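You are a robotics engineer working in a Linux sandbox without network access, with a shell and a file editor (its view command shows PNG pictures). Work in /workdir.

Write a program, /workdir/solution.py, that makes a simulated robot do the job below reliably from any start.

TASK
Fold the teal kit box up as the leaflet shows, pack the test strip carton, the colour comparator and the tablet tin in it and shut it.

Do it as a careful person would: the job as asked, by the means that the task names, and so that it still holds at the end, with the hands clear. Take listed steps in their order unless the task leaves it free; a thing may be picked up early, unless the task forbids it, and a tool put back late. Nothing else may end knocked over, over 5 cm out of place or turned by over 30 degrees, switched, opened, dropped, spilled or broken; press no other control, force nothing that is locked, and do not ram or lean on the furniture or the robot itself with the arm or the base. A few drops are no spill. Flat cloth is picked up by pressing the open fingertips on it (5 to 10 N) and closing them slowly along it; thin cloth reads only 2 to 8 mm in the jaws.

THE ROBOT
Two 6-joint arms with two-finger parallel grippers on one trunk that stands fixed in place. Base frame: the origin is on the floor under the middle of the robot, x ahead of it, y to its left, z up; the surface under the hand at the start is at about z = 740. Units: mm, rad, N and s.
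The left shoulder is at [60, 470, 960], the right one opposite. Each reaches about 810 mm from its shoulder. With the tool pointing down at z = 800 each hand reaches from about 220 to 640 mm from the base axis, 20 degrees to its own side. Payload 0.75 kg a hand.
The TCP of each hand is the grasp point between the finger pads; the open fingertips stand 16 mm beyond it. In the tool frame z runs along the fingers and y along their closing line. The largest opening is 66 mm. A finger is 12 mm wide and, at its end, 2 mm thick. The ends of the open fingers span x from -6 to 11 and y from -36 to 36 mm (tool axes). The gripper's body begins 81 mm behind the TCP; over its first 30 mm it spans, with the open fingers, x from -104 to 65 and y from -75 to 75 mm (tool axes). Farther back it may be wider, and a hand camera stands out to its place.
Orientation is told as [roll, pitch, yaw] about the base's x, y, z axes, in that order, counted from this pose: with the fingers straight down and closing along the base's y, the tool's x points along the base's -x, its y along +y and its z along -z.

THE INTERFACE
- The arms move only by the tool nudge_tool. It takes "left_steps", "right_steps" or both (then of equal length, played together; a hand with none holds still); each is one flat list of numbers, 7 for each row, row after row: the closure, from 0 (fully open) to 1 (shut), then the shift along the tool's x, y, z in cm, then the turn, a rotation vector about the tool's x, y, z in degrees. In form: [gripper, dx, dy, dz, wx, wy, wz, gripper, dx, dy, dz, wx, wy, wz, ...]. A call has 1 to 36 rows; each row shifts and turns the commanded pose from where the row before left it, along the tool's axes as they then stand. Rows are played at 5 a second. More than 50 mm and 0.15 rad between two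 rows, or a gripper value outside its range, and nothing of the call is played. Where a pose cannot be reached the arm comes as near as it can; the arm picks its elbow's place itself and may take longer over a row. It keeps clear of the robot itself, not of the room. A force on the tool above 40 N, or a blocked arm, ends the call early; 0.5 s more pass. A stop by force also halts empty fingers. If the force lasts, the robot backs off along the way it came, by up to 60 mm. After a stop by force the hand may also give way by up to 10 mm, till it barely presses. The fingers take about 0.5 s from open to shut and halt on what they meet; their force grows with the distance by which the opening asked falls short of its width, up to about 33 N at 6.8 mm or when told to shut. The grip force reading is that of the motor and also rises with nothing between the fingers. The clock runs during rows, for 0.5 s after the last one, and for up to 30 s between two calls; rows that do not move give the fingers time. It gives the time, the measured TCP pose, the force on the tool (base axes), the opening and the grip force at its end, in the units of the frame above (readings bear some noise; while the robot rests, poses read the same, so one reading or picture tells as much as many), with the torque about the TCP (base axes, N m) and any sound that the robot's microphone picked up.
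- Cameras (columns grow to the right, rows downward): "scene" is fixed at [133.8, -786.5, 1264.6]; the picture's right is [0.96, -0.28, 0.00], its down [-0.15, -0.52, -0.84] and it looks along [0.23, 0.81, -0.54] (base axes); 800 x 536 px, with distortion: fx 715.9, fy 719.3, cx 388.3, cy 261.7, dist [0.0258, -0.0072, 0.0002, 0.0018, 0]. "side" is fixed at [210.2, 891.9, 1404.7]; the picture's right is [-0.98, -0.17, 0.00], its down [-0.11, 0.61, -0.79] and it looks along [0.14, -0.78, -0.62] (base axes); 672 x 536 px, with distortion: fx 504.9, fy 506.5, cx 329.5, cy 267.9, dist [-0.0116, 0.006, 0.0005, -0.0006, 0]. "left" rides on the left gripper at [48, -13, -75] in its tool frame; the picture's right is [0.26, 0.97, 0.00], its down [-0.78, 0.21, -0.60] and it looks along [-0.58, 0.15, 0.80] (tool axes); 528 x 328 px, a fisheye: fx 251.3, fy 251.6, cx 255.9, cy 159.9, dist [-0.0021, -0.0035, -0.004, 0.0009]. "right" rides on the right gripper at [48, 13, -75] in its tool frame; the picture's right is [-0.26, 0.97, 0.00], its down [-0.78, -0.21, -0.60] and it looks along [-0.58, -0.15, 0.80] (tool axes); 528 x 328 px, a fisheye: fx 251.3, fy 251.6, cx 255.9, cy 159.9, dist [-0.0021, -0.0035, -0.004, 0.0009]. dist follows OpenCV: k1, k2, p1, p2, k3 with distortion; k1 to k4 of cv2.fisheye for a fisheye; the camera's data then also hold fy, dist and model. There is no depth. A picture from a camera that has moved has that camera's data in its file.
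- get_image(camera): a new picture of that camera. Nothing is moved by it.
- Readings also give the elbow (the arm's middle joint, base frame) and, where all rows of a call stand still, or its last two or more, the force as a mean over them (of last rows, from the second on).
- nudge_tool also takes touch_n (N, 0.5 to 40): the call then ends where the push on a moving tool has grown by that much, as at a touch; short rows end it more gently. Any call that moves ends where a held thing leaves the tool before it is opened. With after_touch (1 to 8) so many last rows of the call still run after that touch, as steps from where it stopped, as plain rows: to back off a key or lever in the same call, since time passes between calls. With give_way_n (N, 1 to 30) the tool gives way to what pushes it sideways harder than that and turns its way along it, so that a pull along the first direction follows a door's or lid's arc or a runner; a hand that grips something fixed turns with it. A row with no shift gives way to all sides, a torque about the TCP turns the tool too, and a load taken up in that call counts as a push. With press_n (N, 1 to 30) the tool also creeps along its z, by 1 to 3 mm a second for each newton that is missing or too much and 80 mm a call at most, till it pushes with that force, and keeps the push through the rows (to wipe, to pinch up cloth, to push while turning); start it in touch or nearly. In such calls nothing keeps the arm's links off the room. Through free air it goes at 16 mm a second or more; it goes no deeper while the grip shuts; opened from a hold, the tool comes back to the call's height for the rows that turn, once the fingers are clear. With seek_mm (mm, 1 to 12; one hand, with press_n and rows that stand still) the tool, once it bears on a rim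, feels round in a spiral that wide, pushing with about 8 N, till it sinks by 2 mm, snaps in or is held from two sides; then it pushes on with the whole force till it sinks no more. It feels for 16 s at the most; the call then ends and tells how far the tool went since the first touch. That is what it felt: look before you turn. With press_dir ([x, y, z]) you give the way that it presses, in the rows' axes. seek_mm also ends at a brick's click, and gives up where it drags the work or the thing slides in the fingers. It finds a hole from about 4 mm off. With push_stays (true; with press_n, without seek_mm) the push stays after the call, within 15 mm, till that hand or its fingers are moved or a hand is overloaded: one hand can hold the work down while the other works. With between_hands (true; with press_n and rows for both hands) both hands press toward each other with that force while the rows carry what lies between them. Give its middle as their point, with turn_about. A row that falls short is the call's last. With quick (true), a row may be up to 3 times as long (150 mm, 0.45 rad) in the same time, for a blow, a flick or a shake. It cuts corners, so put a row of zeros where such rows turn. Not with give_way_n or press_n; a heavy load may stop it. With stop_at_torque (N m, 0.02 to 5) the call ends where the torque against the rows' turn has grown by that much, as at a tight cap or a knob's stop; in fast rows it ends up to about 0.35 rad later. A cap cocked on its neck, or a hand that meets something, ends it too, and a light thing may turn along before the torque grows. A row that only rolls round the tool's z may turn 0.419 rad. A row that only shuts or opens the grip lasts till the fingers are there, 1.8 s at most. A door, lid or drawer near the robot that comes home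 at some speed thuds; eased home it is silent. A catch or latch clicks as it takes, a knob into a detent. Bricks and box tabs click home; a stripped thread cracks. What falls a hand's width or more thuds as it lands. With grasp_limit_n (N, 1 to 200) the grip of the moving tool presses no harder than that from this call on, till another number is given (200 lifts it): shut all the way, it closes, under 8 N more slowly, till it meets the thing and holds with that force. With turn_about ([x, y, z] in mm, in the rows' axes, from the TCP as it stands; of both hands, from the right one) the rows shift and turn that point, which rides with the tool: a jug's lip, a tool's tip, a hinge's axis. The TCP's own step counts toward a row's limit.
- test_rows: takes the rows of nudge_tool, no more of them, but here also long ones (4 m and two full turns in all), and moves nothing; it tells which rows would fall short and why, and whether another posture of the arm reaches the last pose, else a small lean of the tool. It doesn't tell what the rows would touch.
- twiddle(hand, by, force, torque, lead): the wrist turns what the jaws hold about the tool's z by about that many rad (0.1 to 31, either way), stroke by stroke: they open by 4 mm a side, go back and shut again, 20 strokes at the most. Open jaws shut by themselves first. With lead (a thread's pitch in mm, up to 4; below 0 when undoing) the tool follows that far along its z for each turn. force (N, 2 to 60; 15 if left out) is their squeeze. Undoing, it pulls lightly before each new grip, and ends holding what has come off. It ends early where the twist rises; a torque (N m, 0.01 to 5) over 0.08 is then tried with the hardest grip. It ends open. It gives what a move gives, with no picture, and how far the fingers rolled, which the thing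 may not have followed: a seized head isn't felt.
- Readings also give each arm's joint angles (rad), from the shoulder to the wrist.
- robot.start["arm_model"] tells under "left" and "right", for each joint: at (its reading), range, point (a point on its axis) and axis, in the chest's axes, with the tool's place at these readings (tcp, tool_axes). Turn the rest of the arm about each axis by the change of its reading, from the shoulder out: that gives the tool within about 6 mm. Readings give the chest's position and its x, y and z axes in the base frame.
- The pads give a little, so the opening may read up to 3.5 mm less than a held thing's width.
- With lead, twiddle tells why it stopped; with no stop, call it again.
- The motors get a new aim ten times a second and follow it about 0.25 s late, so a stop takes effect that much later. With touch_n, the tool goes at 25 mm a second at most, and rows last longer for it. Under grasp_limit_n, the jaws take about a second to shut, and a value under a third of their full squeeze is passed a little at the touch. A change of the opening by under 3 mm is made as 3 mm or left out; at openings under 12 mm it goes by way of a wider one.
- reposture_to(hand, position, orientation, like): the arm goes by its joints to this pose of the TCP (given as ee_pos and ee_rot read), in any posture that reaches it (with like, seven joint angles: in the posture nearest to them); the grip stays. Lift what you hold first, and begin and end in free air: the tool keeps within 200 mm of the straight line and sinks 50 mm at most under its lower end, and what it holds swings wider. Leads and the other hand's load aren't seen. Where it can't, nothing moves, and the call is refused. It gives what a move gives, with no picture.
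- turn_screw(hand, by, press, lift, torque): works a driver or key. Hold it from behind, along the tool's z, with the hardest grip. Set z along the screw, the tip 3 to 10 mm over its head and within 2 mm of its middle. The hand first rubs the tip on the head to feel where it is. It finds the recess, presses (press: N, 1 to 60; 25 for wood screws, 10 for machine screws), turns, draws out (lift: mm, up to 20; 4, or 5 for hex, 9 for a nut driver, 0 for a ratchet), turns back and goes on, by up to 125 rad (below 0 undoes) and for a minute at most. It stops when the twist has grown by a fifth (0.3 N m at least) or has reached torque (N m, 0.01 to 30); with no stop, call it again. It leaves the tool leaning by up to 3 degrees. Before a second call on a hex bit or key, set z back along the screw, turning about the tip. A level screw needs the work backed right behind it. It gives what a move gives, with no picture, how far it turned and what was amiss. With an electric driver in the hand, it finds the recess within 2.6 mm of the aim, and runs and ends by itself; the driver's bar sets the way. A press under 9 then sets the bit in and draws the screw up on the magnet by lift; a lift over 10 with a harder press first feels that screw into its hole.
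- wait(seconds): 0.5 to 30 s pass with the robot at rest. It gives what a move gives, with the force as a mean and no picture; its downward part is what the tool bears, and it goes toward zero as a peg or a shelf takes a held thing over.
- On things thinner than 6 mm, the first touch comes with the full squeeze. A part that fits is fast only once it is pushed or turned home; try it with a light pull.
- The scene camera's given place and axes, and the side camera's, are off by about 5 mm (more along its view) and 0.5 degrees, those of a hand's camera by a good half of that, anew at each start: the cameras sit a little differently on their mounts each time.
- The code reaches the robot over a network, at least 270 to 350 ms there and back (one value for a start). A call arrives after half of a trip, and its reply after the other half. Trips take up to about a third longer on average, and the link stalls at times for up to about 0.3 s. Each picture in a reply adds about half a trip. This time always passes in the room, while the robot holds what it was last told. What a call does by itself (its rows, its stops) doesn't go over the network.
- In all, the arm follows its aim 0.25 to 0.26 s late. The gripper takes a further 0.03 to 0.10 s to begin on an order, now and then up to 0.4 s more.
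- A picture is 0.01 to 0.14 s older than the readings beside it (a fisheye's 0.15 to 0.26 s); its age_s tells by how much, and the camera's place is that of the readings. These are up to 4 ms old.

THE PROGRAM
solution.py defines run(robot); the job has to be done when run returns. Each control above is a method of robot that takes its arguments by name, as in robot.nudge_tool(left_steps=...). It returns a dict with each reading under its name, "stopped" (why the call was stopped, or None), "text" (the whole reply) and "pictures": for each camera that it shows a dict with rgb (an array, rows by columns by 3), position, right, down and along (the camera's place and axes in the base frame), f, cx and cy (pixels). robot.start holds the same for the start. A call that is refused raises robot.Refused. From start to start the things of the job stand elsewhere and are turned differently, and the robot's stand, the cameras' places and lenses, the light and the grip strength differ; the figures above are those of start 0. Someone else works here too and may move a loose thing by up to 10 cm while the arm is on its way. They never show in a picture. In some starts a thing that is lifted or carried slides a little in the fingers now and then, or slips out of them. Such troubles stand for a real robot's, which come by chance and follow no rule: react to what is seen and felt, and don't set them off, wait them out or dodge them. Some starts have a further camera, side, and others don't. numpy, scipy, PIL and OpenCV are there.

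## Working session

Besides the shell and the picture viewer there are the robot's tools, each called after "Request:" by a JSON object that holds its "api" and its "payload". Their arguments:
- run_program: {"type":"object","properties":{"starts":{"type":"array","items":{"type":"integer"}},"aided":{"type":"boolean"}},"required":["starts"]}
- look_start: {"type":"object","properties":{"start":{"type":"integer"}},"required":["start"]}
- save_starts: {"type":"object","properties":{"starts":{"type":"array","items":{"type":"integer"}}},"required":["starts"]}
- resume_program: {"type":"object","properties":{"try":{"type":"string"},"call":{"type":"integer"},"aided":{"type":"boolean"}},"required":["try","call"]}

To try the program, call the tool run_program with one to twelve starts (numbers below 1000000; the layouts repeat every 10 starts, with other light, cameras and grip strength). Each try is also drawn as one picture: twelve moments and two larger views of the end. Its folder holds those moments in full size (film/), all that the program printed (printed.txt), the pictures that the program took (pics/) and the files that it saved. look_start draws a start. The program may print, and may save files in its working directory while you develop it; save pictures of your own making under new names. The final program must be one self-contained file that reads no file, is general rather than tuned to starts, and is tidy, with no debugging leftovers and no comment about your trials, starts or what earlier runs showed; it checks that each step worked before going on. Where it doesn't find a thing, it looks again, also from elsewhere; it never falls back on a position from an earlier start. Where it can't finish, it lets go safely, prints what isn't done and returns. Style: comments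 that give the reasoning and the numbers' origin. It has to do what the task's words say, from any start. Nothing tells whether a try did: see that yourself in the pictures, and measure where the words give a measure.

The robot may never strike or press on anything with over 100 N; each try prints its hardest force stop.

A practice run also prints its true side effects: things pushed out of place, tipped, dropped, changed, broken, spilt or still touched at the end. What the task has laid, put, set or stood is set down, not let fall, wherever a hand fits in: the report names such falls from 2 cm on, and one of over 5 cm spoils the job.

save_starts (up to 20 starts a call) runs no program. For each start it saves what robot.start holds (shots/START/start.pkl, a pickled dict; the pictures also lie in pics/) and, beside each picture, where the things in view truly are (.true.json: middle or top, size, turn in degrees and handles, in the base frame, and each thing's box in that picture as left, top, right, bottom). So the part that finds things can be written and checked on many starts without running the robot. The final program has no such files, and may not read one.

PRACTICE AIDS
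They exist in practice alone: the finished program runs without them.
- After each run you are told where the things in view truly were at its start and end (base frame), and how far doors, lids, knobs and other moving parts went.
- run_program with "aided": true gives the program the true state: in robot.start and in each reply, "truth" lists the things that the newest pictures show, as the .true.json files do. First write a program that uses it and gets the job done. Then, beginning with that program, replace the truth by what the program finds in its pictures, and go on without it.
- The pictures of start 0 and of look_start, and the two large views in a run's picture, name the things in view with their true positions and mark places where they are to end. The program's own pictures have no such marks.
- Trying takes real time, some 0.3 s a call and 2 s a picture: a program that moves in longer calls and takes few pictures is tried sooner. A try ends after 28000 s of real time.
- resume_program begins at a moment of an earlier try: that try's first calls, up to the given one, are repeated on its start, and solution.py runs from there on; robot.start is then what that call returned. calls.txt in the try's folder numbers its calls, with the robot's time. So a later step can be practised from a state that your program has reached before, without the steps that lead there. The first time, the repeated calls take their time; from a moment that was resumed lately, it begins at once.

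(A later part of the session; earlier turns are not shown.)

```bash
cd /workdir; cat src/p1*.py src/p2*.py
```

```text
"""Folds the teal kit box, packs the carton, the comparator and the tin, and shuts it.

The flat blank, whose outline is known, first serves as a chart on which the arms and the cameras
are calibrated. Every fold is then made by one hand while the other holds the box, and is checked
by fitting a hinged model of the box to new pictures. A step that has not worked is made again.

Lengths are in mm and forces in N. Joint angles and the box's yaw are in rad, all other angles in
degrees.
"""
import copy
import itertools
import re

import cv2
import numpy as np
from scipy.spatial.transform import Rotation

TABLE = 740.
X, Y, Z = np.eye(3)
SIDE = {'left': 1, 'right': -1}


class Setback(Exception):
    """A step has gone wrong in a way that a fresh look and another try may mend."""


class Unfinished(Exception):
    """The job cannot be brought to its end."""


def sin(degrees):
    return np.sin(np.radians(degrees))


def cos(degrees):
    return np.cos(np.radians(degrees))


def unit(v):
    return np.asarray(v, float) / np.linalg.norm(v)


def turn(rotation_vector):
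    return cv2.Rodrigues(np.asarray(rotation_vector, float))[0]


def turn_vector(matrix):
    return Rotation.from_matrix(matrix).as_rotvec()


def wrap(angle, period=2 * np.pi):
    return (angle + period / 2) % period - period / 2


def tool_axes(along, closing):
    """The tool's axes as columns, from the way the fingers point and, roughly, close."""
    z = unit(along)
    y = unit(closing - z * np.dot(closing, z))
    return np.stack([np.cross(y, z), y, z], 1)


# ---------------------------------------------------------------------------------- the arms

# The links as robot.start['arm_model'] gives them. The upper arm is cranked by 60 mm in 300.
UPPER_ARM, CRANK, FOREARM, HAND = np.hypot(60, 300), np.arctan2(60, 300), 300., 200.
LOWEST = np.array([-3.054, -1.815, .035, -3.054, -1.833, -3.054])
HIGHEST = np.array([3.054, 1.222, 3.107, 3.054, 2.199, 3.054])
FINGERTIP, OPEN = 16., 66.
DOWN = tool_axes(-Z, Y)
# Each joint's stiffness (N m/rad), and how far friction leaves it behind its command (rad).
# Both follow from the gap between command and reading, with and without a load.
STIFFNESS = np.array([85., 260, 225, 36, 56, 20])
STICTION = np.array([3, 11, 10, 4, 3, 4]) * 1e-3


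def shoulder(hand):
    return np.array([60., 470 * SIDE[hand], 960])


def forward(hand, q):
    """The TCP and the tool's axes at the joint angles q."""
    side = SIDE[hand]
    azimuth = turn(-side * q[0] * Z)
    forearm = azimuth @ turn((q[1] + q[2]) * Y)
    wrist = shoulder(hand) + azimuth @ turn((q[1] + CRANK) * Y) @ Z * UPPER_ARM + forearm @ Z * FOREARM
    axes = forearm @ turn(-side * q[3] * Z) @ turn(q[4] * Y) @ turn(-side * q[5] * Z)
    return wrist + axes[:, 2] * HAND, axes


def inverse(hand, tcp, axes):
    """The joint angles for a pose, with the elbow up and the wrist bent as it is at the start."""
    side = SIDE[hand]
    w = tcp - axes[:, 2] * HAND - shoulder(hand)
    azimuth, slope = np.arctan2(w[1], w[0]), np.arctan2(np.hypot(w[0], w[1]), w[2])
    d = min(np.linalg.norm(w), UPPER_ARM + FOREARM - 1)
    upper = slope - np.arccos((UPPER_ARM ** 2 + d * d - FOREARM ** 2) / (2 * UPPER_ARM * d))
    fore = slope + np.arccos((FOREARM ** 2 + d * d - UPPER_ARM ** 2) / (2 * FOREARM * d))
    m = (turn(azimuth * Z) @ turn(fore * Y)).T @ axes
    return np.array([-side * azimuth, upper - CRANK, fore - upper + CRANK, -side * np.arctan2(m[1, 2], m[0, 2]),
                     np.arccos(np.clip(m[2, 2], -1, 1)), -side * np.arctan2(m[2, 1], -m[2, 0])])


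def fingertips(hand, q):
    """The point midway between the fingertips, and the tool's axes."""
    tcp, axes = forward(hand, q)
    return tcp + axes[:, 2] * FINGERTIP, axes


def within_reach(hand, tip, axes):
    """The arm is straight at 606 mm from shoulder to wrist; near that it cannot follow a path."""
    return np.linalg.norm(tip - axes[:, 2] * (HAND + FINGERTIP) - shoulder(hand)) < 585


def upright(hand, tip, axes=DOWN):
    """The least lean of a downward tool, as a rotation, that brings a point within reach."""
    across = unit(np.cross(tip - shoulder(hand), Z))
    for degrees in range(60):
        lean = turn(across * np.radians(degrees))
        if within_reach(hand, tip, lean @ axes):
            return lean
    raise Unfinished('a thing lies out of reach')


class Aim:
    """A pose and an opening for one hand, and the force that it is to exert there.

    The point is midway between the fingertips or, with finger = 1 or -1, the tip on that side of
    the tool's y. The hand goes there in a straight line, or joint by joint with swing.
    """

    def __init__(self, point, axes, width, force=0 * Z, finger=0, swing=False, step=None):
        self.tip = point - axes[:, 1] * finger * width / 2
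        self.axes, self.width, self.force, self.swing, self.step = axes, width, force, swing, step

    def but(self, shift=0 * Z, back=0, **changes):
        """The same aim, shifted, drawn back along the fingers or otherwise changed."""
        other = copy.copy(self)
        other.tip = self.tip + shift - self.axes[:, 2] * back
        vars(other).update(changes)
        return other

    def flipped(self):
        """The same aim with the two fingers changing places."""
        return self.but(axes=self.axes * [-1, -1, 1])

    def joints(self, hand):
        return inverse(hand, self.tip - self.axes[:, 2] * FINGERTIP, self.axes)


class Arm:
    """Turns true joint angles and a wanted force into the command that a soft arm needs."""

    def __init__(self, hand, reading):
        self.hand = hand
        self.offsets = np.zeros(6)      # true joint angles less read ones
        self.restart(reading)

    def read_pose(self, reading):
        axes = Rotation.from_euler('xyz', reading[self.hand + '_ee_rot']).as_matrix() @ DOWN
        return np.array(reading[self.hand + '_ee_pos'], float), axes

    def read_joints(self, reading):
        return inverse(self.hand, *self.read_pose(reading))

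    def restart(self, reading):
        """At the start and after any stop, the robot counts rows from where the hand is."""
        self.commanded = self.read_pose(reading)
        self.q = self.read_joints(reading) + self.offsets
        self.heading, self.bias, self.force = np.zeros(6), np.zeros(6), np.zeros(3)
        self.width = self.ordered_width = reading[self.hand + '_grip_width']

    def command(self):
        """The read joint angles to ask for: ahead by the friction, and beyond by the load's give."""
        torque = np.zeros(6)
        if self.force.any():
            tip = fingertips(self.hand, self.q)[0]
            levers = [(fingertips(self.hand, self.q + 1e-3 * e)[0] - tip) for e in np.eye(6)]
            torque = np.array(levers) @ self.force
        return self.q - self.offsets + STICTION * self.heading + torque / STIFFNESS + self.bias

    def trim(self, reading):
        """Takes what the arm falls short of its aim into a bias, so that the next move makes up for it."""
        before = self.command()
        self.q = self.read_joints(reading) + self.offsets
        self.bias = self.bias + before - self.command()

    def rows_needed(self, aim, step):
        tip, axes = fingertips(self.hand, self.q)
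        step = aim.step or step
        return max(np.linalg.norm(aim.tip - tip) / step,
                   np.linalg.norm(turn_vector(axes.T @ aim.axes)) / min(.12, step / 120),
                   np.linalg.norm(aim.force - self.force) / 3,
                   np.abs(aim.joints(self.hand) - self.q).max() / .07 if aim.swing else 0)

    def plan(self, aim, count):
        """That many rows of nudge_tool, which lead to the aim."""
        q0, force0, width0 = self.q, self.force, self.width
        tip0, axes0 = fingertips(self.hand, q0)
        rows = []
        for u in np.arange(1, count + 1) / count:
            if aim.swing:
                q = q0 + u * (aim.joints(self.hand) - q0)
            else:
                axes = axes0 @ turn(u * turn_vector(axes0.T @ aim.axes))
                q = inverse(self.hand, tip0 + u * (aim.tip - tip0) - axes[:, 2] * FINGERTIP, axes)
            self.heading = np.clip(self.heading + (q - self.q) / .002, -1, 1)
            self.q = q
            self.force = force0 + u * (aim.force - force0)
            self.width = width0 + u * (aim.width - width0)
            # The gripper garbles changes of under 3 mm, so it gets none of under 4 on the way.
            if u == 1 or min(abs(self.width - self.ordered_width), abs(aim.width - self.width)) >= 4:
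                self.ordered_width = self.width
            (tcp0, was), (tcp, now) = self.commanded, forward(self.hand, self.command())
            shift, twist = was.T @ (tcp - tcp0), turn_vector(was.T @ now)
            # What would pass a row's limits, 50 mm and 0.15 rad, is left to the next row.
            share = 1 / max(1, np.linalg.norm(shift) / 49, np.linalg.norm(twist) / .147)
            self.commanded = tcp0 + was @ shift * share, was @ turn(twist * share)
            closure = np.clip(1 - self.ordered_width / OPEN, 0, 1)
            rows.append(np.r_[closure, shift * share / 10, np.degrees(twist * share)].tolist())
        return rows


class Rig:
    """The robot's two arms, moved together."""

    def __init__(self, robot):
        self.robot, self.reading = robot, robot.start
        self.arms = {hand: Arm(hand, robot.start) for hand in SIDE}
        self.holding = {}       # the aim of a hand that holds the box down
        self.carrying = None    # the hand that has an item in it
        self.clicks = 0

    def call(self, control, **arguments):
        reply = getattr(self.robot, control)(**arguments)
        if 'left_ee_pos' in reply:
            self.reading = reply
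        self.clicks += str(reply.get('heard', '')).count('click')
        return reply

    def wait(self, seconds):
        self.call('wait', seconds=seconds)

    def width(self, hand):
        return self.reading[hand + '_grip_width']

    def here(self, hand):
        """The hand's present aim, without a force."""
        arm = self.arms[hand]
        return Aim(*fingertips(hand, arm.q), arm.width)

    def trim(self, *hands):
        for hand in hands:
            self.arms[hand].trim(self.reading)

    def move(self, paths, step=30, trim=False, **options):
        """Leads each hand in paths through its aims, in step with the other, by step mm a row."""
        paths = {hand: path if isinstance(path, list) else [path] for hand, path in paths.items()}
        rows, legs = {hand: [] for hand in paths}, []
        for leg in range(max(map(len, paths.values()))):
            aims = {hand: path[min(leg, len(path) - 1)] for hand, path in paths.items()}
            count = int(np.ceil(max(1, *(self.arms[h].rows_needed(aim, step) for h, aim in aims.items())) - 1e-6))
            legs += [leg] * count
            for hand, aim in aims.items():
                rows[hand] += self.arms[hand].plan(aim, count)
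        for first in range(0, len(legs), 36):
            steps = {hand + '_steps': sum(rows[hand][first:first + 36], []) for hand in paths}
            reply = self.call('nudge_tool', **steps, **options)
            stopped = reply['stopped']
            if not stopped and not any('out of reach' in key for key in reply):
                continue
            for hand, arm in self.arms.items():
                if stopped or hand in paths:
                    arm.restart(reply)
            # Card that slides between the fingers counts as a held thing lost, and does no harm.
            row = re.search(r'row (\d+)', stopped or '')
            if not row or 'left the tool' not in stopped or self.carrying:
                raise Setback(stopped or 'a pose was out of reach')
            if self.holding and not self.holding.keys() & paths.keys():
                self.move(self.holding)
            leg = legs[min(first + int(row[1]), len(legs)) - 1]
            rest = {hand: path[min(leg, len(path) - 1):] for hand, path in paths.items()}
            return self.move(rest, step, trim, **options)
        if trim:
            self.trim(*(hand for hand in paths if hand not in self.holding))


# ------------------------------------------------------------------------------- the cameras

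# What is calibrated: for each arm its six joint offsets and the shift and turn of its camera on
# the mount, then the shift and turn of the scene camera. The spreads are those that the robot's
# description gives: hands off by 2 to 6 degrees, cameras by 5 mm and 0.5 degrees or half of that.
UNKNOWNS = {'left': np.arange(12), 'right': np.arange(12, 24), 'scene': np.arange(24, 30)}
SPREAD = np.array(([.015] * 3 + [.04] * 3 + [3] * 3 + [.005] * 3) * 2 + [6] * 3 + [.01] * 3)


def camera_pose(picture):
    axes = np.stack([picture['right'], picture['down'], picture['along']], 1)
    return np.array(picture['position'], float), Rotation.from_matrix(axes).as_matrix()


def camera_mount(arm, start):
    """A hand camera's place and axes in its tool's frame."""
    (tcp, tool), (eye, axes) = arm.read_pose(start), camera_pose(start['pictures'][arm.hand])
    return tool.T @ (eye - tcp), tool.T @ axes


class View:
    """One picture, and the place of its camera under a calibration."""

    def __init__(self, camera, picture, mounts, calibration):
        self.camera, self.picture = camera, picture
        self.mount = camera_pose(picture)
        if camera in SIDE:
            (eye, axes), self.mount = self.mount, mounts[camera]
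            tool = axes @ self.mount[1].T
            self.q = inverse(camera, eye - tool @ self.mount[0], tool)
        self.place(calibration)
        self.rgb = cv2.GaussianBlur(picture['rgb'].astype(np.float32), (0, 0), .6)
        self.grey = self.rgb.mean(2)
        self.teal = (self.rgb[..., 1] + self.rgb[..., 2]) / 2 - self.rgb[..., 0]
        # As a share of the brightness, teal is over 0.4 in light and shade, and the table near 0.
        self.tealness = self.teal / (self.grey + 15)
        # The robot is black. Its patches hide the scene; thin dark lines are cut edges of card.
        dark = ((self.rgb.max(2) < 80) & (self.tealness < .25)).astype(np.uint8)
        self.hidden = cv2.dilate(cv2.morphologyEx(dark, cv2.MORPH_OPEN, np.ones((6, 6))), np.ones((5, 5)))

    def place(self, calibration, wobble=np.zeros(6)):
        values = calibration[UNKNOWNS[self.camera]]
        eye, axes = self.mount[0] + values[-6:-3], turn(values[-3:]) @ self.mount[1]
        if self.camera in SIDE:
            tcp, tool = forward(self.camera, self.q + values[:6])
            eye, axes = tcp + tool @ eye, tool @ axes
        self.eye, self.axes = eye + wobble[:3], turn(wobble[3:]) @ axes

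    def project(self, points):
        p, k = self.picture, self.picture['dist']
        x, y, z = np.moveaxis((points - self.eye) @ self.axes, -1, 0)
        if p['model'] == 'fisheye':
            r = np.hypot(x, y) + 1e-9
            angle = np.minimum(np.arctan2(r, z), 1.6)
            gain = angle * np.polyval([k[3], k[2], k[1], k[0], 1], angle * angle) / r
            u, v = x * gain, y * gain
        else:
            a, b = x / np.maximum(z, 1), y / np.maximum(z, 1)
            r2 = np.minimum(a * a + b * b, 2)
            gain = np.polyval([k[4], k[1], k[0], 1], r2)
            u = a * gain + 2 * k[2] * a * b + k[3] * (r2 + 2 * a * a)
            v = b * gain + 2 * k[3] * a * b + k[2] * (r2 + 2 * b * b)
        return np.stack([p['f'] * u + p['cx'], p['fy'] * v + p['cy']], -1)

    def plan(self, image, xs, ys, z, outside=0):
        """An image of this view as seen from straight above, on the level z: rows along y, columns along x."""
        x, y = np.meshgrid(xs, ys)
        return sample(image, self.project(np.stack([x, y, np.full(x.shape, z)], -1)), outside)


def sample(image, pixels, outside=0):
    return cv2.remap(image, pixels.astype(np.float32), None, cv2.INTER_LINEAR, borderValue=(outside,) * 3)


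def climb(score, start, steps, halvings):
    """The best point near start, found by trying steps along each axis and then halving them."""
    best, top = np.array(start, float), score(np.array(start, float))
    for level in range(halvings + 1):
        for _ in range(12):
            before = top
            for change in np.r_[np.diag(steps), -np.diag(steps)] / 2 ** level:
                value = score(best + change)
                if value > top:
                    best, top = best + change, value
            if top == before:
                break
    return best, top


# ----------------------------------------------------------------------------------- the box

def mirrored(outline, sx=-1, sy=1):
    return [(sx * x, sy * y) for x, y in outline]


def symmetric(half):
    return half + mirrored(half)[::-1]


# The blank as measured in rectified pictures. The origin is the middle of the base; x runs across,
# away from the robot, and y toward the lid. The card is 3 mm thick and hinges about its middle.
HALF_CARD = 1.5
BASE_X, BASE_Y, WALL = 101.5, 81.5, 53.
EAR_Y, LID_Y, FLAP_Y, WING_X, INNER_END = 78.3, 134.5, 287.7, 96.7, -192.5
_SIDE = [(BASE_X, -EAR_Y), (BASE_X + WALL, -EAR_Y), (BASE_X + WALL, EAR_Y), (BASE_X, EAR_Y)]
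_EAR = [(104, EAR_Y), (153, EAR_Y), (153, 120), (143, 137), (104, 137)]
_WING = [(WING_X, 139.5), (109, 146), (124.5, 160), (141.5, 190), (141.5, 266), (WING_X, 283.7)]
PANELS = {      # its parent, a point on its hinge, the axis about which it folds up, its outline
    'base': (None, None, None, symmetric([(BASE_X, -BASE_Y), (BASE_X, BASE_Y)])),
    'near side': ('base', (-BASE_X, 0), Y, mirrored(_SIDE)),
    'far side': ('base', (BASE_X, 0), -Y, _SIDE),
    'near front ear': ('near side', (0, -EAR_Y), -X, mirrored(_EAR, -1, -1)),
    'far front ear': ('far side', (0, -EAR_Y), -X, mirrored(_EAR, 1, -1)),
    'near back ear': ('near side', (0, EAR_Y), X, mirrored(_EAR)),
    'far back ear': ('far side', (0, EAR_Y), X, _EAR),
    'front wall': ('base', (0, -BASE_Y), -X, symmetric([(BASE_X, -BASE_Y), (BASE_X, -134.5)])),
    'wall top': ('front wall', (0, -134.5), -X, symmetric([(98, -134.5), (98, -141.4)])),
    'inner wall': ('wall top', (0, -141.4), -X, symmetric([(98, -141.4), (96, INNER_END)])),
    'back wall': ('base', (0, BASE_Y), X, symmetric([(BASE_X, BASE_Y), (BASE_X, LID_Y)])),
    'lid': ('back wall', (0, LID_Y), X, symmetric([(WING_X, LID_Y), (WING_X, FLAP_Y)])),
    'near wing': ('lid', (-WING_X, 0), Y, mirrored(_WING)),
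    'far wing': ('lid', (WING_X, 0), -Y, _WING),
    'flap': ('lid', (0, FLAP_Y), X, symmetric([(91.5, FLAP_Y), (80, 332.7)])),
}
INDEX = {name: i for i, name in enumerate(PANELS)}


def edge_tables():
    """Each panel's edges as half planes, and points every 5 mm along them.

    A point's row holds its panel, whether the card is cut there, its place, and the directions
    along the edge and out of the panel.
    """
    planes, points = np.zeros((len(PANELS), 6, 3)), []
    for name, (_, _, _, outline) in PANELS.items():
        corners = np.c_[np.array(outline, float), np.zeros(len(outline))]
        hinges = [(np.r_[p[1], 0], p[2]) for other, p in PANELS.items() if p[0] and name in (other, p[0])]
        for k, (a, b) in enumerate(zip(corners, np.roll(corners, -1, 0))):
            along, length = unit(b - a), np.linalg.norm(b - a)
            out = np.cross(along, Z)
            out *= np.sign(out @ (a - corners.mean(0)))
            planes[INDEX[name], k] = out[0], out[1], out @ a
            cut = all(np.abs(np.cross([a - p, b - p], axis)).max() > .1 for p, axis in hinges)
            for u in np.linspace(3, length - 3, int(length / 5)):
                p = a + along * u
                on_tab = p[1] < INNER_END + 1 and 35 < abs(p[0]) < 75
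                if not on_tab:
                    points.append(np.r_[INDEX[name], cut, p, along, out])
    return planes, np.array(points)


HALF_PLANES, EDGE_POINTS = edge_tables()


class Box:
    """The box's pose on the table (x, y, yaw) and the angle of each fold."""

    def __init__(self, pose, angles=()):
        self.pose = np.array(pose, float)
        self.angles = dict.fromkeys(list(PANELS)[1:], 0.) | dict(angles)
        self.origin, self.axes = np.r_[self.pose[:2], TABLE], turn(self.pose[2] * Z)
        turns, shifts = [self.axes], [self.origin + HALF_CARD * Z]
        for name, angle in self.angles.items():
            parent, point, axis, _ = PANELS[name]
            fold, point = turn(axis * np.radians(angle)), np.r_[point, 0]
            turns.append(turns[INDEX[parent]] @ fold)
            shifts.append(shifts[INDEX[parent]] + turns[INDEX[parent]] @ (point - fold @ point))
        self.turns, self.shifts = np.array(turns), np.array(shifts)

    def folded(self, angles):
        return Box(self.pose, self.angles | angles)

    def at(self, x, y, z):
        """A point in the box's frame, with z counted from the table."""
        return self.origin + self.axes @ [x, y, z]

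    def tool(self, along, closing):
        return self.axes @ tool_axes(along, closing)

    def on(self, panel, x, y, z=0):
        """Where a point of the flat blank has got to with its panel; z is -1.5 on the outer face."""
        return self.shifts[INDEX[panel]] + self.turns[INDEX[panel]] @ [x, y, z]

    def place(self, panels, points):
        return np.einsum('nij,nj->ni', self.turns[panels], points) + self.shifts[panels]

    def first_hit(self, eye, points, skip):
        """Where each ray from the eye first meets a panel other than skip, as a share of the way to its point."""
        start = np.einsum('pji,pj->pi', self.turns, eye - self.shifts)[:, None]
        way = (points - eye) @ self.turns
        share = (np.sign(start[..., 2]) * HALF_CARD - start[..., 2]) / (way[..., 2] + 1e-9)
        hit = start[..., :2] + share[..., None] * way[..., :2]
        inside = (hit @ HALF_PLANES[..., :2].transpose(0, 2, 1) <= HALF_PLANES[:, None, :, 2]).all(2)
        return np.where(inside & (share > 0) & (np.arange(len(PANELS))[:, None] != skip), share, np.inf).min(0)


def cover(view, box):
    """How well the box's shadow in the picture covers teal and spares the rest; a wide but coarse measure."""
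    if not hasattr(view, 'votes'):
        view.votes = (np.where(view.tealness > .3, 1, -1) * (view.hidden == 0))[::3, ::3]
    shadow = np.zeros(view.votes.shape, np.uint8)
    rows = EDGE_POINTS[::2]
    panels = rows[:, 0].astype(int)
    pixels = np.clip(view.project(box.place(panels, rows[:, 2:5])) / 3, -2000, 2000)
    for i in range(len(PANELS)):
        cv2.fillPoly(shadow, [(pixels[panels == i] * 8).astype(np.int32)], 1, shift=3)
    return view.votes[shadow > 0].sum()


def expected_edges(view, box, only=None):
    """The edge points at which this view should show a teal face ending.

    It ends against the table, or against the brown cut edge where that faces the camera. Gives
    the points' panels and places on them, their pixels, and the way out of the face there.
    """
    rows = EDGE_POINTS if only is None else EDGE_POINTS[np.isin(EDGE_POINTS[:, 0], only)]
    panels, cut, flat = rows[:, 0].astype(int), rows[:, 1] > 0, rows[:, 2:5].copy()
    flat[:, 2] = HALF_CARD * np.sign(np.einsum('pj,pj->p', view.eye - box.shifts, box.turns[:, :, 2]))[panels]
    points = box.place(panels, flat)
    along, out = (box.place(panels, flat + rows[:, k:k + 3]) - points for k in (5, 8))
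    distance = np.linalg.norm(points - view.eye, axis=1)[:, None]
    ray, pixel_mm = (points - view.eye) / distance, distance / view.picture['f']
    across = np.cross(along, ray)
    size = np.linalg.norm(across, axis=1)
    across /= size[:, None] + 1e-9
    facing = np.sum(across * out, 1)
    across *= np.sign(facing)[:, None] * pixel_mm
    cut_shows = cut & (-np.sum(ray * out, 1) * 2 * HALF_CARD > .9 * pixel_mm[:, 0] * size)
    pixels = view.project(points)
    keep = (size > .2) & ((np.abs(facing) > .12) | cut_shows)
    keep &= ((pixels > 3) & (pixels < np.array(view.grey.shape[::-1]) - 4)).all(1)
    keep[keep] = view.hidden[tuple(pixels[keep, ::-1].round().astype(int).T)] == 0
    keep[keep] = box.first_hit(view.eye, points[keep], panels[keep]) > .99
    behind = [box.first_hit(view.eye, (points + k * across)[keep], panels[keep]) for k in (1.5, 4)]
    keep[keep] = (np.minimum(*behind) == np.inf) | (cut_shows[keep] & (np.minimum(*behind) > 1.01))
    tangent = view.project(points + along) - pixels
    normal = tangent[:, ::-1] * [1, -1] / (np.linalg.norm(tangent, axis=1)[:, None] + 1e-9)
    normal *= np.sign(np.sum(normal * (view.project(points + across) - pixels), 1))[:, None]
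    return panels[keep], flat[keep], pixels[keep], normal[keep]


def find_edges(view, pixels, normals, reach):
    """How many pixels along each normal, within reach, a teal face ends; nan where none does."""
    if not len(pixels):
        return np.zeros(0)
    line = np.arange(-reach - 4, reach + 4.1, .5)
    grid = pixels[:, None] + normals[:, None] * line[:, None]
    teal, tealness, hidden = sample(view.teal, grid), sample(view.tealness, grid), sample(view.hidden, grid, 1)

    def at(values, offset):
        first = 8 + int(2 * offset)
        return values[:, first:first + len(line) - 16]

    fall = at(teal, -1) - at(teal, 1)
    beyond = np.min([at(tealness, k) for k in (1, 2, 3)], 0)
    strength = fall / (np.maximum(at(teal, -3), 0) + 10)
    good = (at(tealness, -3) > .3) & (beyond < .6 * at(tealness, -3)) & (strength > .2)
    good &= (at(hidden, -4) + at(hidden, 0) + at(hidden, 4)) == 0
    good[:, 1:-1] &= (fall[:, 1:-1] >= fall[:, :-2]) & (fall[:, 1:-1] > fall[:, 2:])
    good[:, [0, -1]] = False
    offsets, n = line[8:-8], np.arange(len(pixels))
    best = np.argmax(good * np.minimum(strength, .6) * np.exp(-(offsets / reach) ** 2), 1).clip(1, len(offsets) - 2)
    before, peak, after = (fall[n, best + k] for k in (-1, 0, 1))
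    between = .25 * (before - after) / np.minimum(before - 2 * peak + after, -1e-6)
    return np.where(good[n, best], offsets[best] + between, np.nan)


def evidence(views, box, reach, only=None):
    """How many of the expected edge points are found, counting the near ones most, and how many are expected."""
    found = expected = 0
    for view in views:
        _, _, pixels, normals = expected_edges(view, box, only)
        found += np.nansum(np.exp(-(find_edges(view, pixels, normals, reach) / reach) ** 2))
        expected += len(pixels)
    return found, expected


def fit_box(views, box, calibration, folds=(), learn=False, reaches=(10, 7, 4, 3, 3)):
    """Fits the pose, the named folds and, with learn, the calibration to the edges in the views.

    Each camera may also wobble by 0.7 mm and 0.1 degrees, for what the arm's model leaves out.
    All unknowns are counted in units of their spread, so that what no view shows stays as it was.
    """
    first_wobble = 33 + len(folds)
    spread = np.r_[SPREAD, 30, 30, .15, [15] * len(folds), ([.7] * 3 + [.0017] * 3) * len(views)]
    start = np.r_[calibration, box.pose, [box.angles[name] for name in folds], np.zeros(6 * len(views))]
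    prior = np.r_[np.zeros(30), start[30:]] if learn else start

    def box_of(values):
        return Box(values[30:33], box.angles | dict(zip(folds, values[33:first_wobble])))

    values, nudge = start, 1e-3
    for reach in reaches:
        now = box_of(values)
        varied = {k: box_of(values + nudge * spread * (np.arange(len(spread)) == k)) for k in range(30, first_wobble)}
        slopes, misses = [], []
        for i, view in enumerate(views):
            wobble = np.arange(6) + first_wobble + 6 * i
            view.place(values, values[wobble])
            panels, flat, pixels, normals = expected_edges(view, now)
            offsets = find_edges(view, pixels, normals, reach)
            panels, flat, pixels, normals, offsets = (a[~np.isnan(offsets)] for a in (panels, flat, pixels, normals, offsets))
            slope = np.zeros((len(pixels), len(spread)))
            for k in [*varied, *wobble, *(UNKNOWNS[view.camera] if learn else ())]:
                other = values + nudge * spread * (np.arange(len(spread)) == k)
                view.place(other, other[wobble])
                shift = view.project(varied.get(k, now).place(panels, flat)) - pixels
                slope[:, k] = np.sum(shift * normals, 1) / nudge
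            slopes.append(slope)
            misses.append(offsets)
        slope, miss, step = np.concatenate(slopes), np.concatenate(misses), np.zeros(len(spread))
        for tolerance in np.maximum(.7, reach * np.array([1, .5, .3, .2, .2])):
            # Neighbouring points share their errors, so each counts as if it were 2 pixels uncertain.
            weight = 1 / (1 + ((slope @ step - miss) / tolerance) ** 2) / 2 ** 2
            information = slope.T @ (slope * weight[:, None]) + np.eye(len(spread))
            step = np.linalg.solve(information, slope.T @ (weight * miss) - (values - prior) / spread)
        values = values + step * spread
    for i, view in enumerate(views):
        view.place(values, values[first_wobble + 6 * i:][:6])
    box = box_of(values)
    box.doubt = dict(zip(folds, (np.sqrt(np.diag(np.linalg.inv(information))) * spread)[33:]))
    return box, values[:30]
```

```bash
cd /workdir; cat src/p3*.py src/p4*.py
```

```text
def agreement(views, box):
    """The share of the expected edge points that are found within 3 pixels."""
    found, expected = evidence(views, box, 3)
    return found / max(expected, 30)


def scan_fold(views, box, name):
    """The box with the angle of one fold that explains most edges, out of its whole range."""
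    family = [name]
    for other, panel in PANELS.items():
        family += [other] * (panel[0] in family)
    only = [INDEX[other] for other in family]
    _, point, axis, _ = PANELS[name]
    lever = max(np.linalg.norm(np.cross(np.r_[np.subtract(corner, point), 0], axis))
                for other in family for corner in PANELS[other][3])

    def score(angle):
        found, expected = evidence(views, box.folded({name: angle}), 6, only)
        return found - .3 * expected

    # A step moves the outermost edge by 7 mm, about as far as the search for an edge goes.
    angles = [box.angles[name], *np.arange(0, 125, np.degrees(7 / lever))]
    return box.folded({name: max(angles, key=score)})


def search_pose(views, box, steps=(24, 24, .12)):
    pose, _ = climb(lambda p: sum(cover(view, Box(p, box.angles)) for view in views), box.pose, steps, 3)
    return Box(pose, box.angles)


def find_blank(views):
    """The flat blank, from anywhere in front of the robot and at any yaw."""
    xs, ys = np.arange(180., 620, 5), np.arange(-400., 500, 5)
    rows, columns = np.nonzero(sum(view.plan(view.tealness, xs, ys, TABLE) > .3 for view in views))
    if len(rows) < 500:
        return None
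    middle = np.array([xs[columns].mean(), ys[rows].mean(), 0])
    # The blank's middle lies about 55 mm from that of its base, toward the lid.
    boxes = [Box([*(middle - turn(yaw * Z) @ Y * 55)[:2], yaw]) for yaw in np.arange(-np.pi, np.pi, np.pi / 12)]
    boxes = sorted(boxes, key=lambda box: -sum(cover(view, box) for view in views))[:4]
    return max((search_pose(views, box) for box in boxes), key=lambda box: sum(cover(view, box) for view in views))


def find_table_edge(views):
    """The x of the table's front edge, which runs along y and is brighter than the floor behind it."""
    xs, ys, steps = np.arange(160., 310, 2), np.arange(-350., 400, 5), []
    for view in views:
        grey = view.plan(np.where(view.tealness > .15, np.nan, view.grey), xs, ys, TABLE, np.nan)
        grey[grey < 60] = np.nan
        steps.append(np.log(grey[:, 4:] / grey[:, :-4]))
    steps = np.concatenate(steps)
    profile = [np.median(column[~np.isnan(column)]) if (~np.isnan(column)).sum() > 20 else 0 for column in steps.T]
    return xs[2 + np.argmax(profile)] if max(profile) > .05 else None


# --------------------------------------------------------------------------------- the items

CARTON, TIN, COMPARATOR = 'test strip carton', 'tablet tin', 'colour comparator'
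SIZE = {CARTON: (85, 42, 20), TIN: (51, 51, 20), COMPARATOR: (90, 36, 22)}
# The comparator's seven patches, from red to violet, lie 11.8 mm apart along the middle of its top.
PATCHES = np.array([[225, 35, 35], [235, 140, 35], [235, 220, 40], [100, 190, 55], [45, 150, 125],
                    [45, 85, 185], [110, 55, 170]])
PATCH_POINTS = np.array([[[11.8 * k + x, y - 1, 22] for x in (-4.5, 0, 4.5) for y in (-4.5, 0, 4.5)] for k in range(-3, 4)])


def chroma(rgb):
    grey = rgb.mean(-1, keepdims=True)
    return (rgb - grey) / (grey + 20)


def orange(view):
    """Where the picture is orange, and where a lamp's glare may have burnt the orange out."""
    if not hasattr(view, 'orange'):
        red, green, blue = view.rgb.transpose(2, 0, 1)
        mask = (red - blue > .4 * red + 10) & (green > .25 * red) & ((green < .8 * red) | (red > 245))
        mask = cv2.morphologyEx(mask.astype(np.float32), cv2.MORPH_CLOSE, np.ones((5, 5)))      # closes over the print
        view.orange = mask, ((red > 245) & (mask == 0)).astype(np.float32)
    return view.orange


def likeness(name, view, pose, floor):
    """How well the item at this pose (x, y, yaw), standing on the level floor, fits the picture; 1 at best."""
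    def pixels(points):
        return view.project(points @ turn(pose[2] * Z).T + [pose[0], pose[1], floor])

    if name == CARTON:      # the overlap of its outline with the orange near it
        corners = np.array(list(itertools.product((-.5, .5), (-.5, .5), (0, 1)))) * SIZE[name]
        sums = []
        for scale in (1, 1.4):
            mask = np.zeros(view.grey.shape, np.uint8)
            hull = cv2.convexHull((pixels(corners * [scale, scale, 1]).clip(-999, 1999) * 8).astype(np.int32))
            cv2.fillConvexPoly(mask, hull, 1, shift=3)
            sums.append([cv2.mean(part, mask)[0] * cv2.countNonZero(mask) for part in orange(view)] + [cv2.contourArea(hull) / 64])
        (inside, glare, area), (around, _, _) = sums
        return (inside + min(.5 * glare, 3 * inside)) / (area + around - inside + 1)
    if name == COMPARATOR:  # the colours of its patches
        seen, wanted = chroma(sample(view.rgb, pixels(PATCH_POINTS))), chroma(PATCHES)[:, None]
        size = np.maximum(np.linalg.norm(seen, axis=2), .7 * np.linalg.norm(wanted, axis=2))
        return np.mean(np.sum(seen * wanted, 2) / size / np.linalg.norm(wanted, axis=2))
    # The tin's top is colourless, bears print, and is brighter all round than its shadow or its side.
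    around = np.arange(0, 360, 12)
    rings = pixels(np.array([np.c_[r * cos(around), r * sin(around), np.full(30, 20)] for r in (5, 11, 22, 28.5)]))
    grey = sample(view.grey, rings)
    contrast = np.tanh((grey[2] - grey[3]) / (grey[2] + 1) / .15) * (sample(view.hidden, rings[3:], 1)[0] == 0)
    printed = grey[:2].min() < .95 * np.percentile(grey[2], 75)
    white = np.abs(chroma(sample(view.rgb, rings[:2]))).mean() < .12
    return (contrast.mean() - contrast.std() / 2) * (1 if printed and white else .3)


def likely_places(name, view, region, floor):
    """The few places within the region (x from, x to, y from, y to) where the item may be."""
    xs, ys = np.arange(*region[:2], 2.), np.arange(*region[2:], 2.)
    top = floor + SIZE[name][2]
    if name == CARTON:
        hints = cv2.GaussianBlur(view.plan(orange(view)[0], xs, ys, top - 10), (0, 0), 8)
    elif name == COMPARATOR:    # its middle patch is the only leaf green thing
        red, green, blue = view.plan(view.rgb, xs, ys, top).transpose(2, 0, 1)
        hints = cv2.GaussianBlur(np.maximum(green - np.maximum(red, blue), 0) * (red > .8 * blue), (0, 0), 2)
    else:
        grey = view.plan(view.grey, xs, ys, top)
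        radius = 2 * np.hypot(*np.mgrid[-16:17, -16:17])
        rim, outside = (np.abs(radius - 21) < 3).astype(np.float32), (np.abs(radius - 29) < 3).astype(np.float32)
        hints = cv2.filter2D(grey, -1, rim / rim.sum() - outside / outside.sum())
        hints *= cv2.erode((grey > 60).astype(np.uint8), (radius < 24).astype(np.uint8))
    rows, columns = np.nonzero((hints == cv2.dilate(hints, np.ones((15, 15)))) & (hints > .01))
    return [(xs[columns[k]], ys[rows[k]]) for k in np.argsort(-hints[rows, columns])[:8 if name == TIN else 3]]


def find_item(name, views, region, floor=TABLE):
    """The item's pose (x, y, yaw), or None. It has to fit more than one picture, or one very well."""
    def fit(views, pose):
        return sum(max(0, likeness(name, view, pose, floor) - .2) for view in views)

    yaws, steps = ([0], (4, 4, 0)) if name == TIN else (np.arange(-np.pi, np.pi, np.pi / 12), (4, 4, .1))
    best, top = None, .6
    for view in views:
        for place in likely_places(name, view, region, floor):
            start = max(([*place, yaw] for yaw in yaws), key=lambda pose: fit([view], pose))
            pose, value = climb(lambda pose: fit([view], pose), start, steps, 1)
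            if value > .2:
                showing = [other for other in views if likeness(name, other, pose, floor) > .1]
                pose, value = climb(lambda pose: fit(showing, pose), pose, steps, 3)
                if value > top:
                    best, top = pose, value
    return best


# ----------------------------------------------------------------------------------- the job

# Poses of the left hand from which the blank shows the arm's offsets best; the right hand's are
# their mirror images. Each is x, y, height, lean forward, lean to the side, and yaw. They were
# chosen for the least expected error of the fingertips in the poses that the folds need.
CHART_POSES = [(340, 150, 90, -40, 10, -45), (420, 205, 120, 0, 25, -135), (260, 175, 160, 45, -5, -45),
               (450, 230, 100, -20, -55, -75), (410, 340, 160, -30, -55, 30), (360, 200, 210, 35, -50, 165)]


class Lookout(Rig):
    """Knows where things are."""

    def __init__(self, robot):
        super().__init__(robot)
        self.mounts = {hand: camera_mount(arm, robot.start) for hand, arm in self.arms.items()}
        self.calibration = np.zeros(30)
        self.box = self.table_edge = None
        self.items = {}

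    def view(self, camera):
        return View(camera, self.call('get_image', camera=camera)['pictures'][camera], self.mounts, self.calibration)

    def look_from(self, aims):
        """The last aim is held for two more rows, because a hand's picture is up to 0.26 s old."""
        self.move({hand: [aim.but(swing=True), aim, aim] for hand, aim in aims.items()})
        return [self.view(hand) for hand in aims]

    def perch(self, hand, x=None, y=None):
        """High over the hand's own end of the box, its camera looking in along the box, fingers shut."""
        side = SIDE[hand]
        if x is None:
            x, y = (np.clip(self.box.pose[0], 330, 420), self.box.pose[1]) if self.box else (380, 0)
            y += 150 * side
        return Aim(np.array([x, y, TABLE + 230]), tool_axes(-Z, X * side), 0)

    def overview(self):
        return self.look_from({hand: self.perch(hand) for hand in SIDE if hand not in self.holding}) + [self.view('scene')]

    def calibrate(self):
        """Finds the blank, the errors of arms and cameras, the table's edge and the items."""
        for _ in range(3):
            self.box, self.calibration = None, np.zeros(30)
            views = self.overview()
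            self.box = find_blank(views)
            if self.box is None:
                continue
            self.box = search_pose(views[-1:], self.box, (8, 8, .03))
            for view in views[:2]:
                self.align_wrist(view)
            self.learn(views, (20, 14, 10, 7, 4))
            for x, y, height, ahead, aside, yaw in CHART_POSES:
                views += self.look_from({
                    hand: Aim(np.array([x, side * y, TABLE + height]),
                              turn(np.radians([side * aside, -ahead, 0])) @ turn(Z * np.radians(side * yaw)) @ DOWN, 0)
                    for hand, side in SIDE.items()})
                self.learn(views, (20, 12, 7, 4))
            views += self.overview()
            self.learn(views, (7, 4, 3))
            # If the blank was moved meanwhile, no one pose of it fits all the pictures.
            if min(agreement([view], self.box) for view in views) > .45:
                self.table_edge = find_table_edge([view for view in views if view.camera in SIDE])
                return views
        raise Unfinished('the flat blank was not found')

    def align_wrist(self, view):
        """A first guess at a wrist's offsets, which turn the picture by more than the search for edges spans."""
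        joints = UNKNOWNS[view.camera][3:6]

        def score(offsets):
            self.calibration[joints] = offsets
            view.place(self.calibration)
            return cover(view, self.box)

        score(climb(score, np.zeros(3), (.03, .03, .03), 2)[0])

    def learn(self, views, reaches):
        self.box, self.calibration = fit_box(views, self.box, self.calibration, learn=True, reaches=reaches)
        for hand, arm in self.arms.items():
            offsets = self.calibration[UNKNOWNS[hand][:6]]
            arm.q, arm.offsets = arm.q + offsets - arm.offsets, offsets

    def survey(self, expected=()):
        """Measures the box's pose and the folds in expected, which names the angles that they should now have."""
        expected = dict(expected)
        for _ in range(3):
            views = self.overview()
            guess = self.box.folded(expected)
            for search in (False, True):
                box = fit_box(views, search_pose(views, guess) if search else guess, self.calibration)[0]
                for name in expected:
                    box = scan_fold(views, box, name)
                box = fit_box(views, box, self.calibration, list(expected))[0]
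                if agreement(views, box) > .5:
                    self.box = box
                    return
            expected = guess.angles
        raise Unfinished('the box was lost from sight')
```

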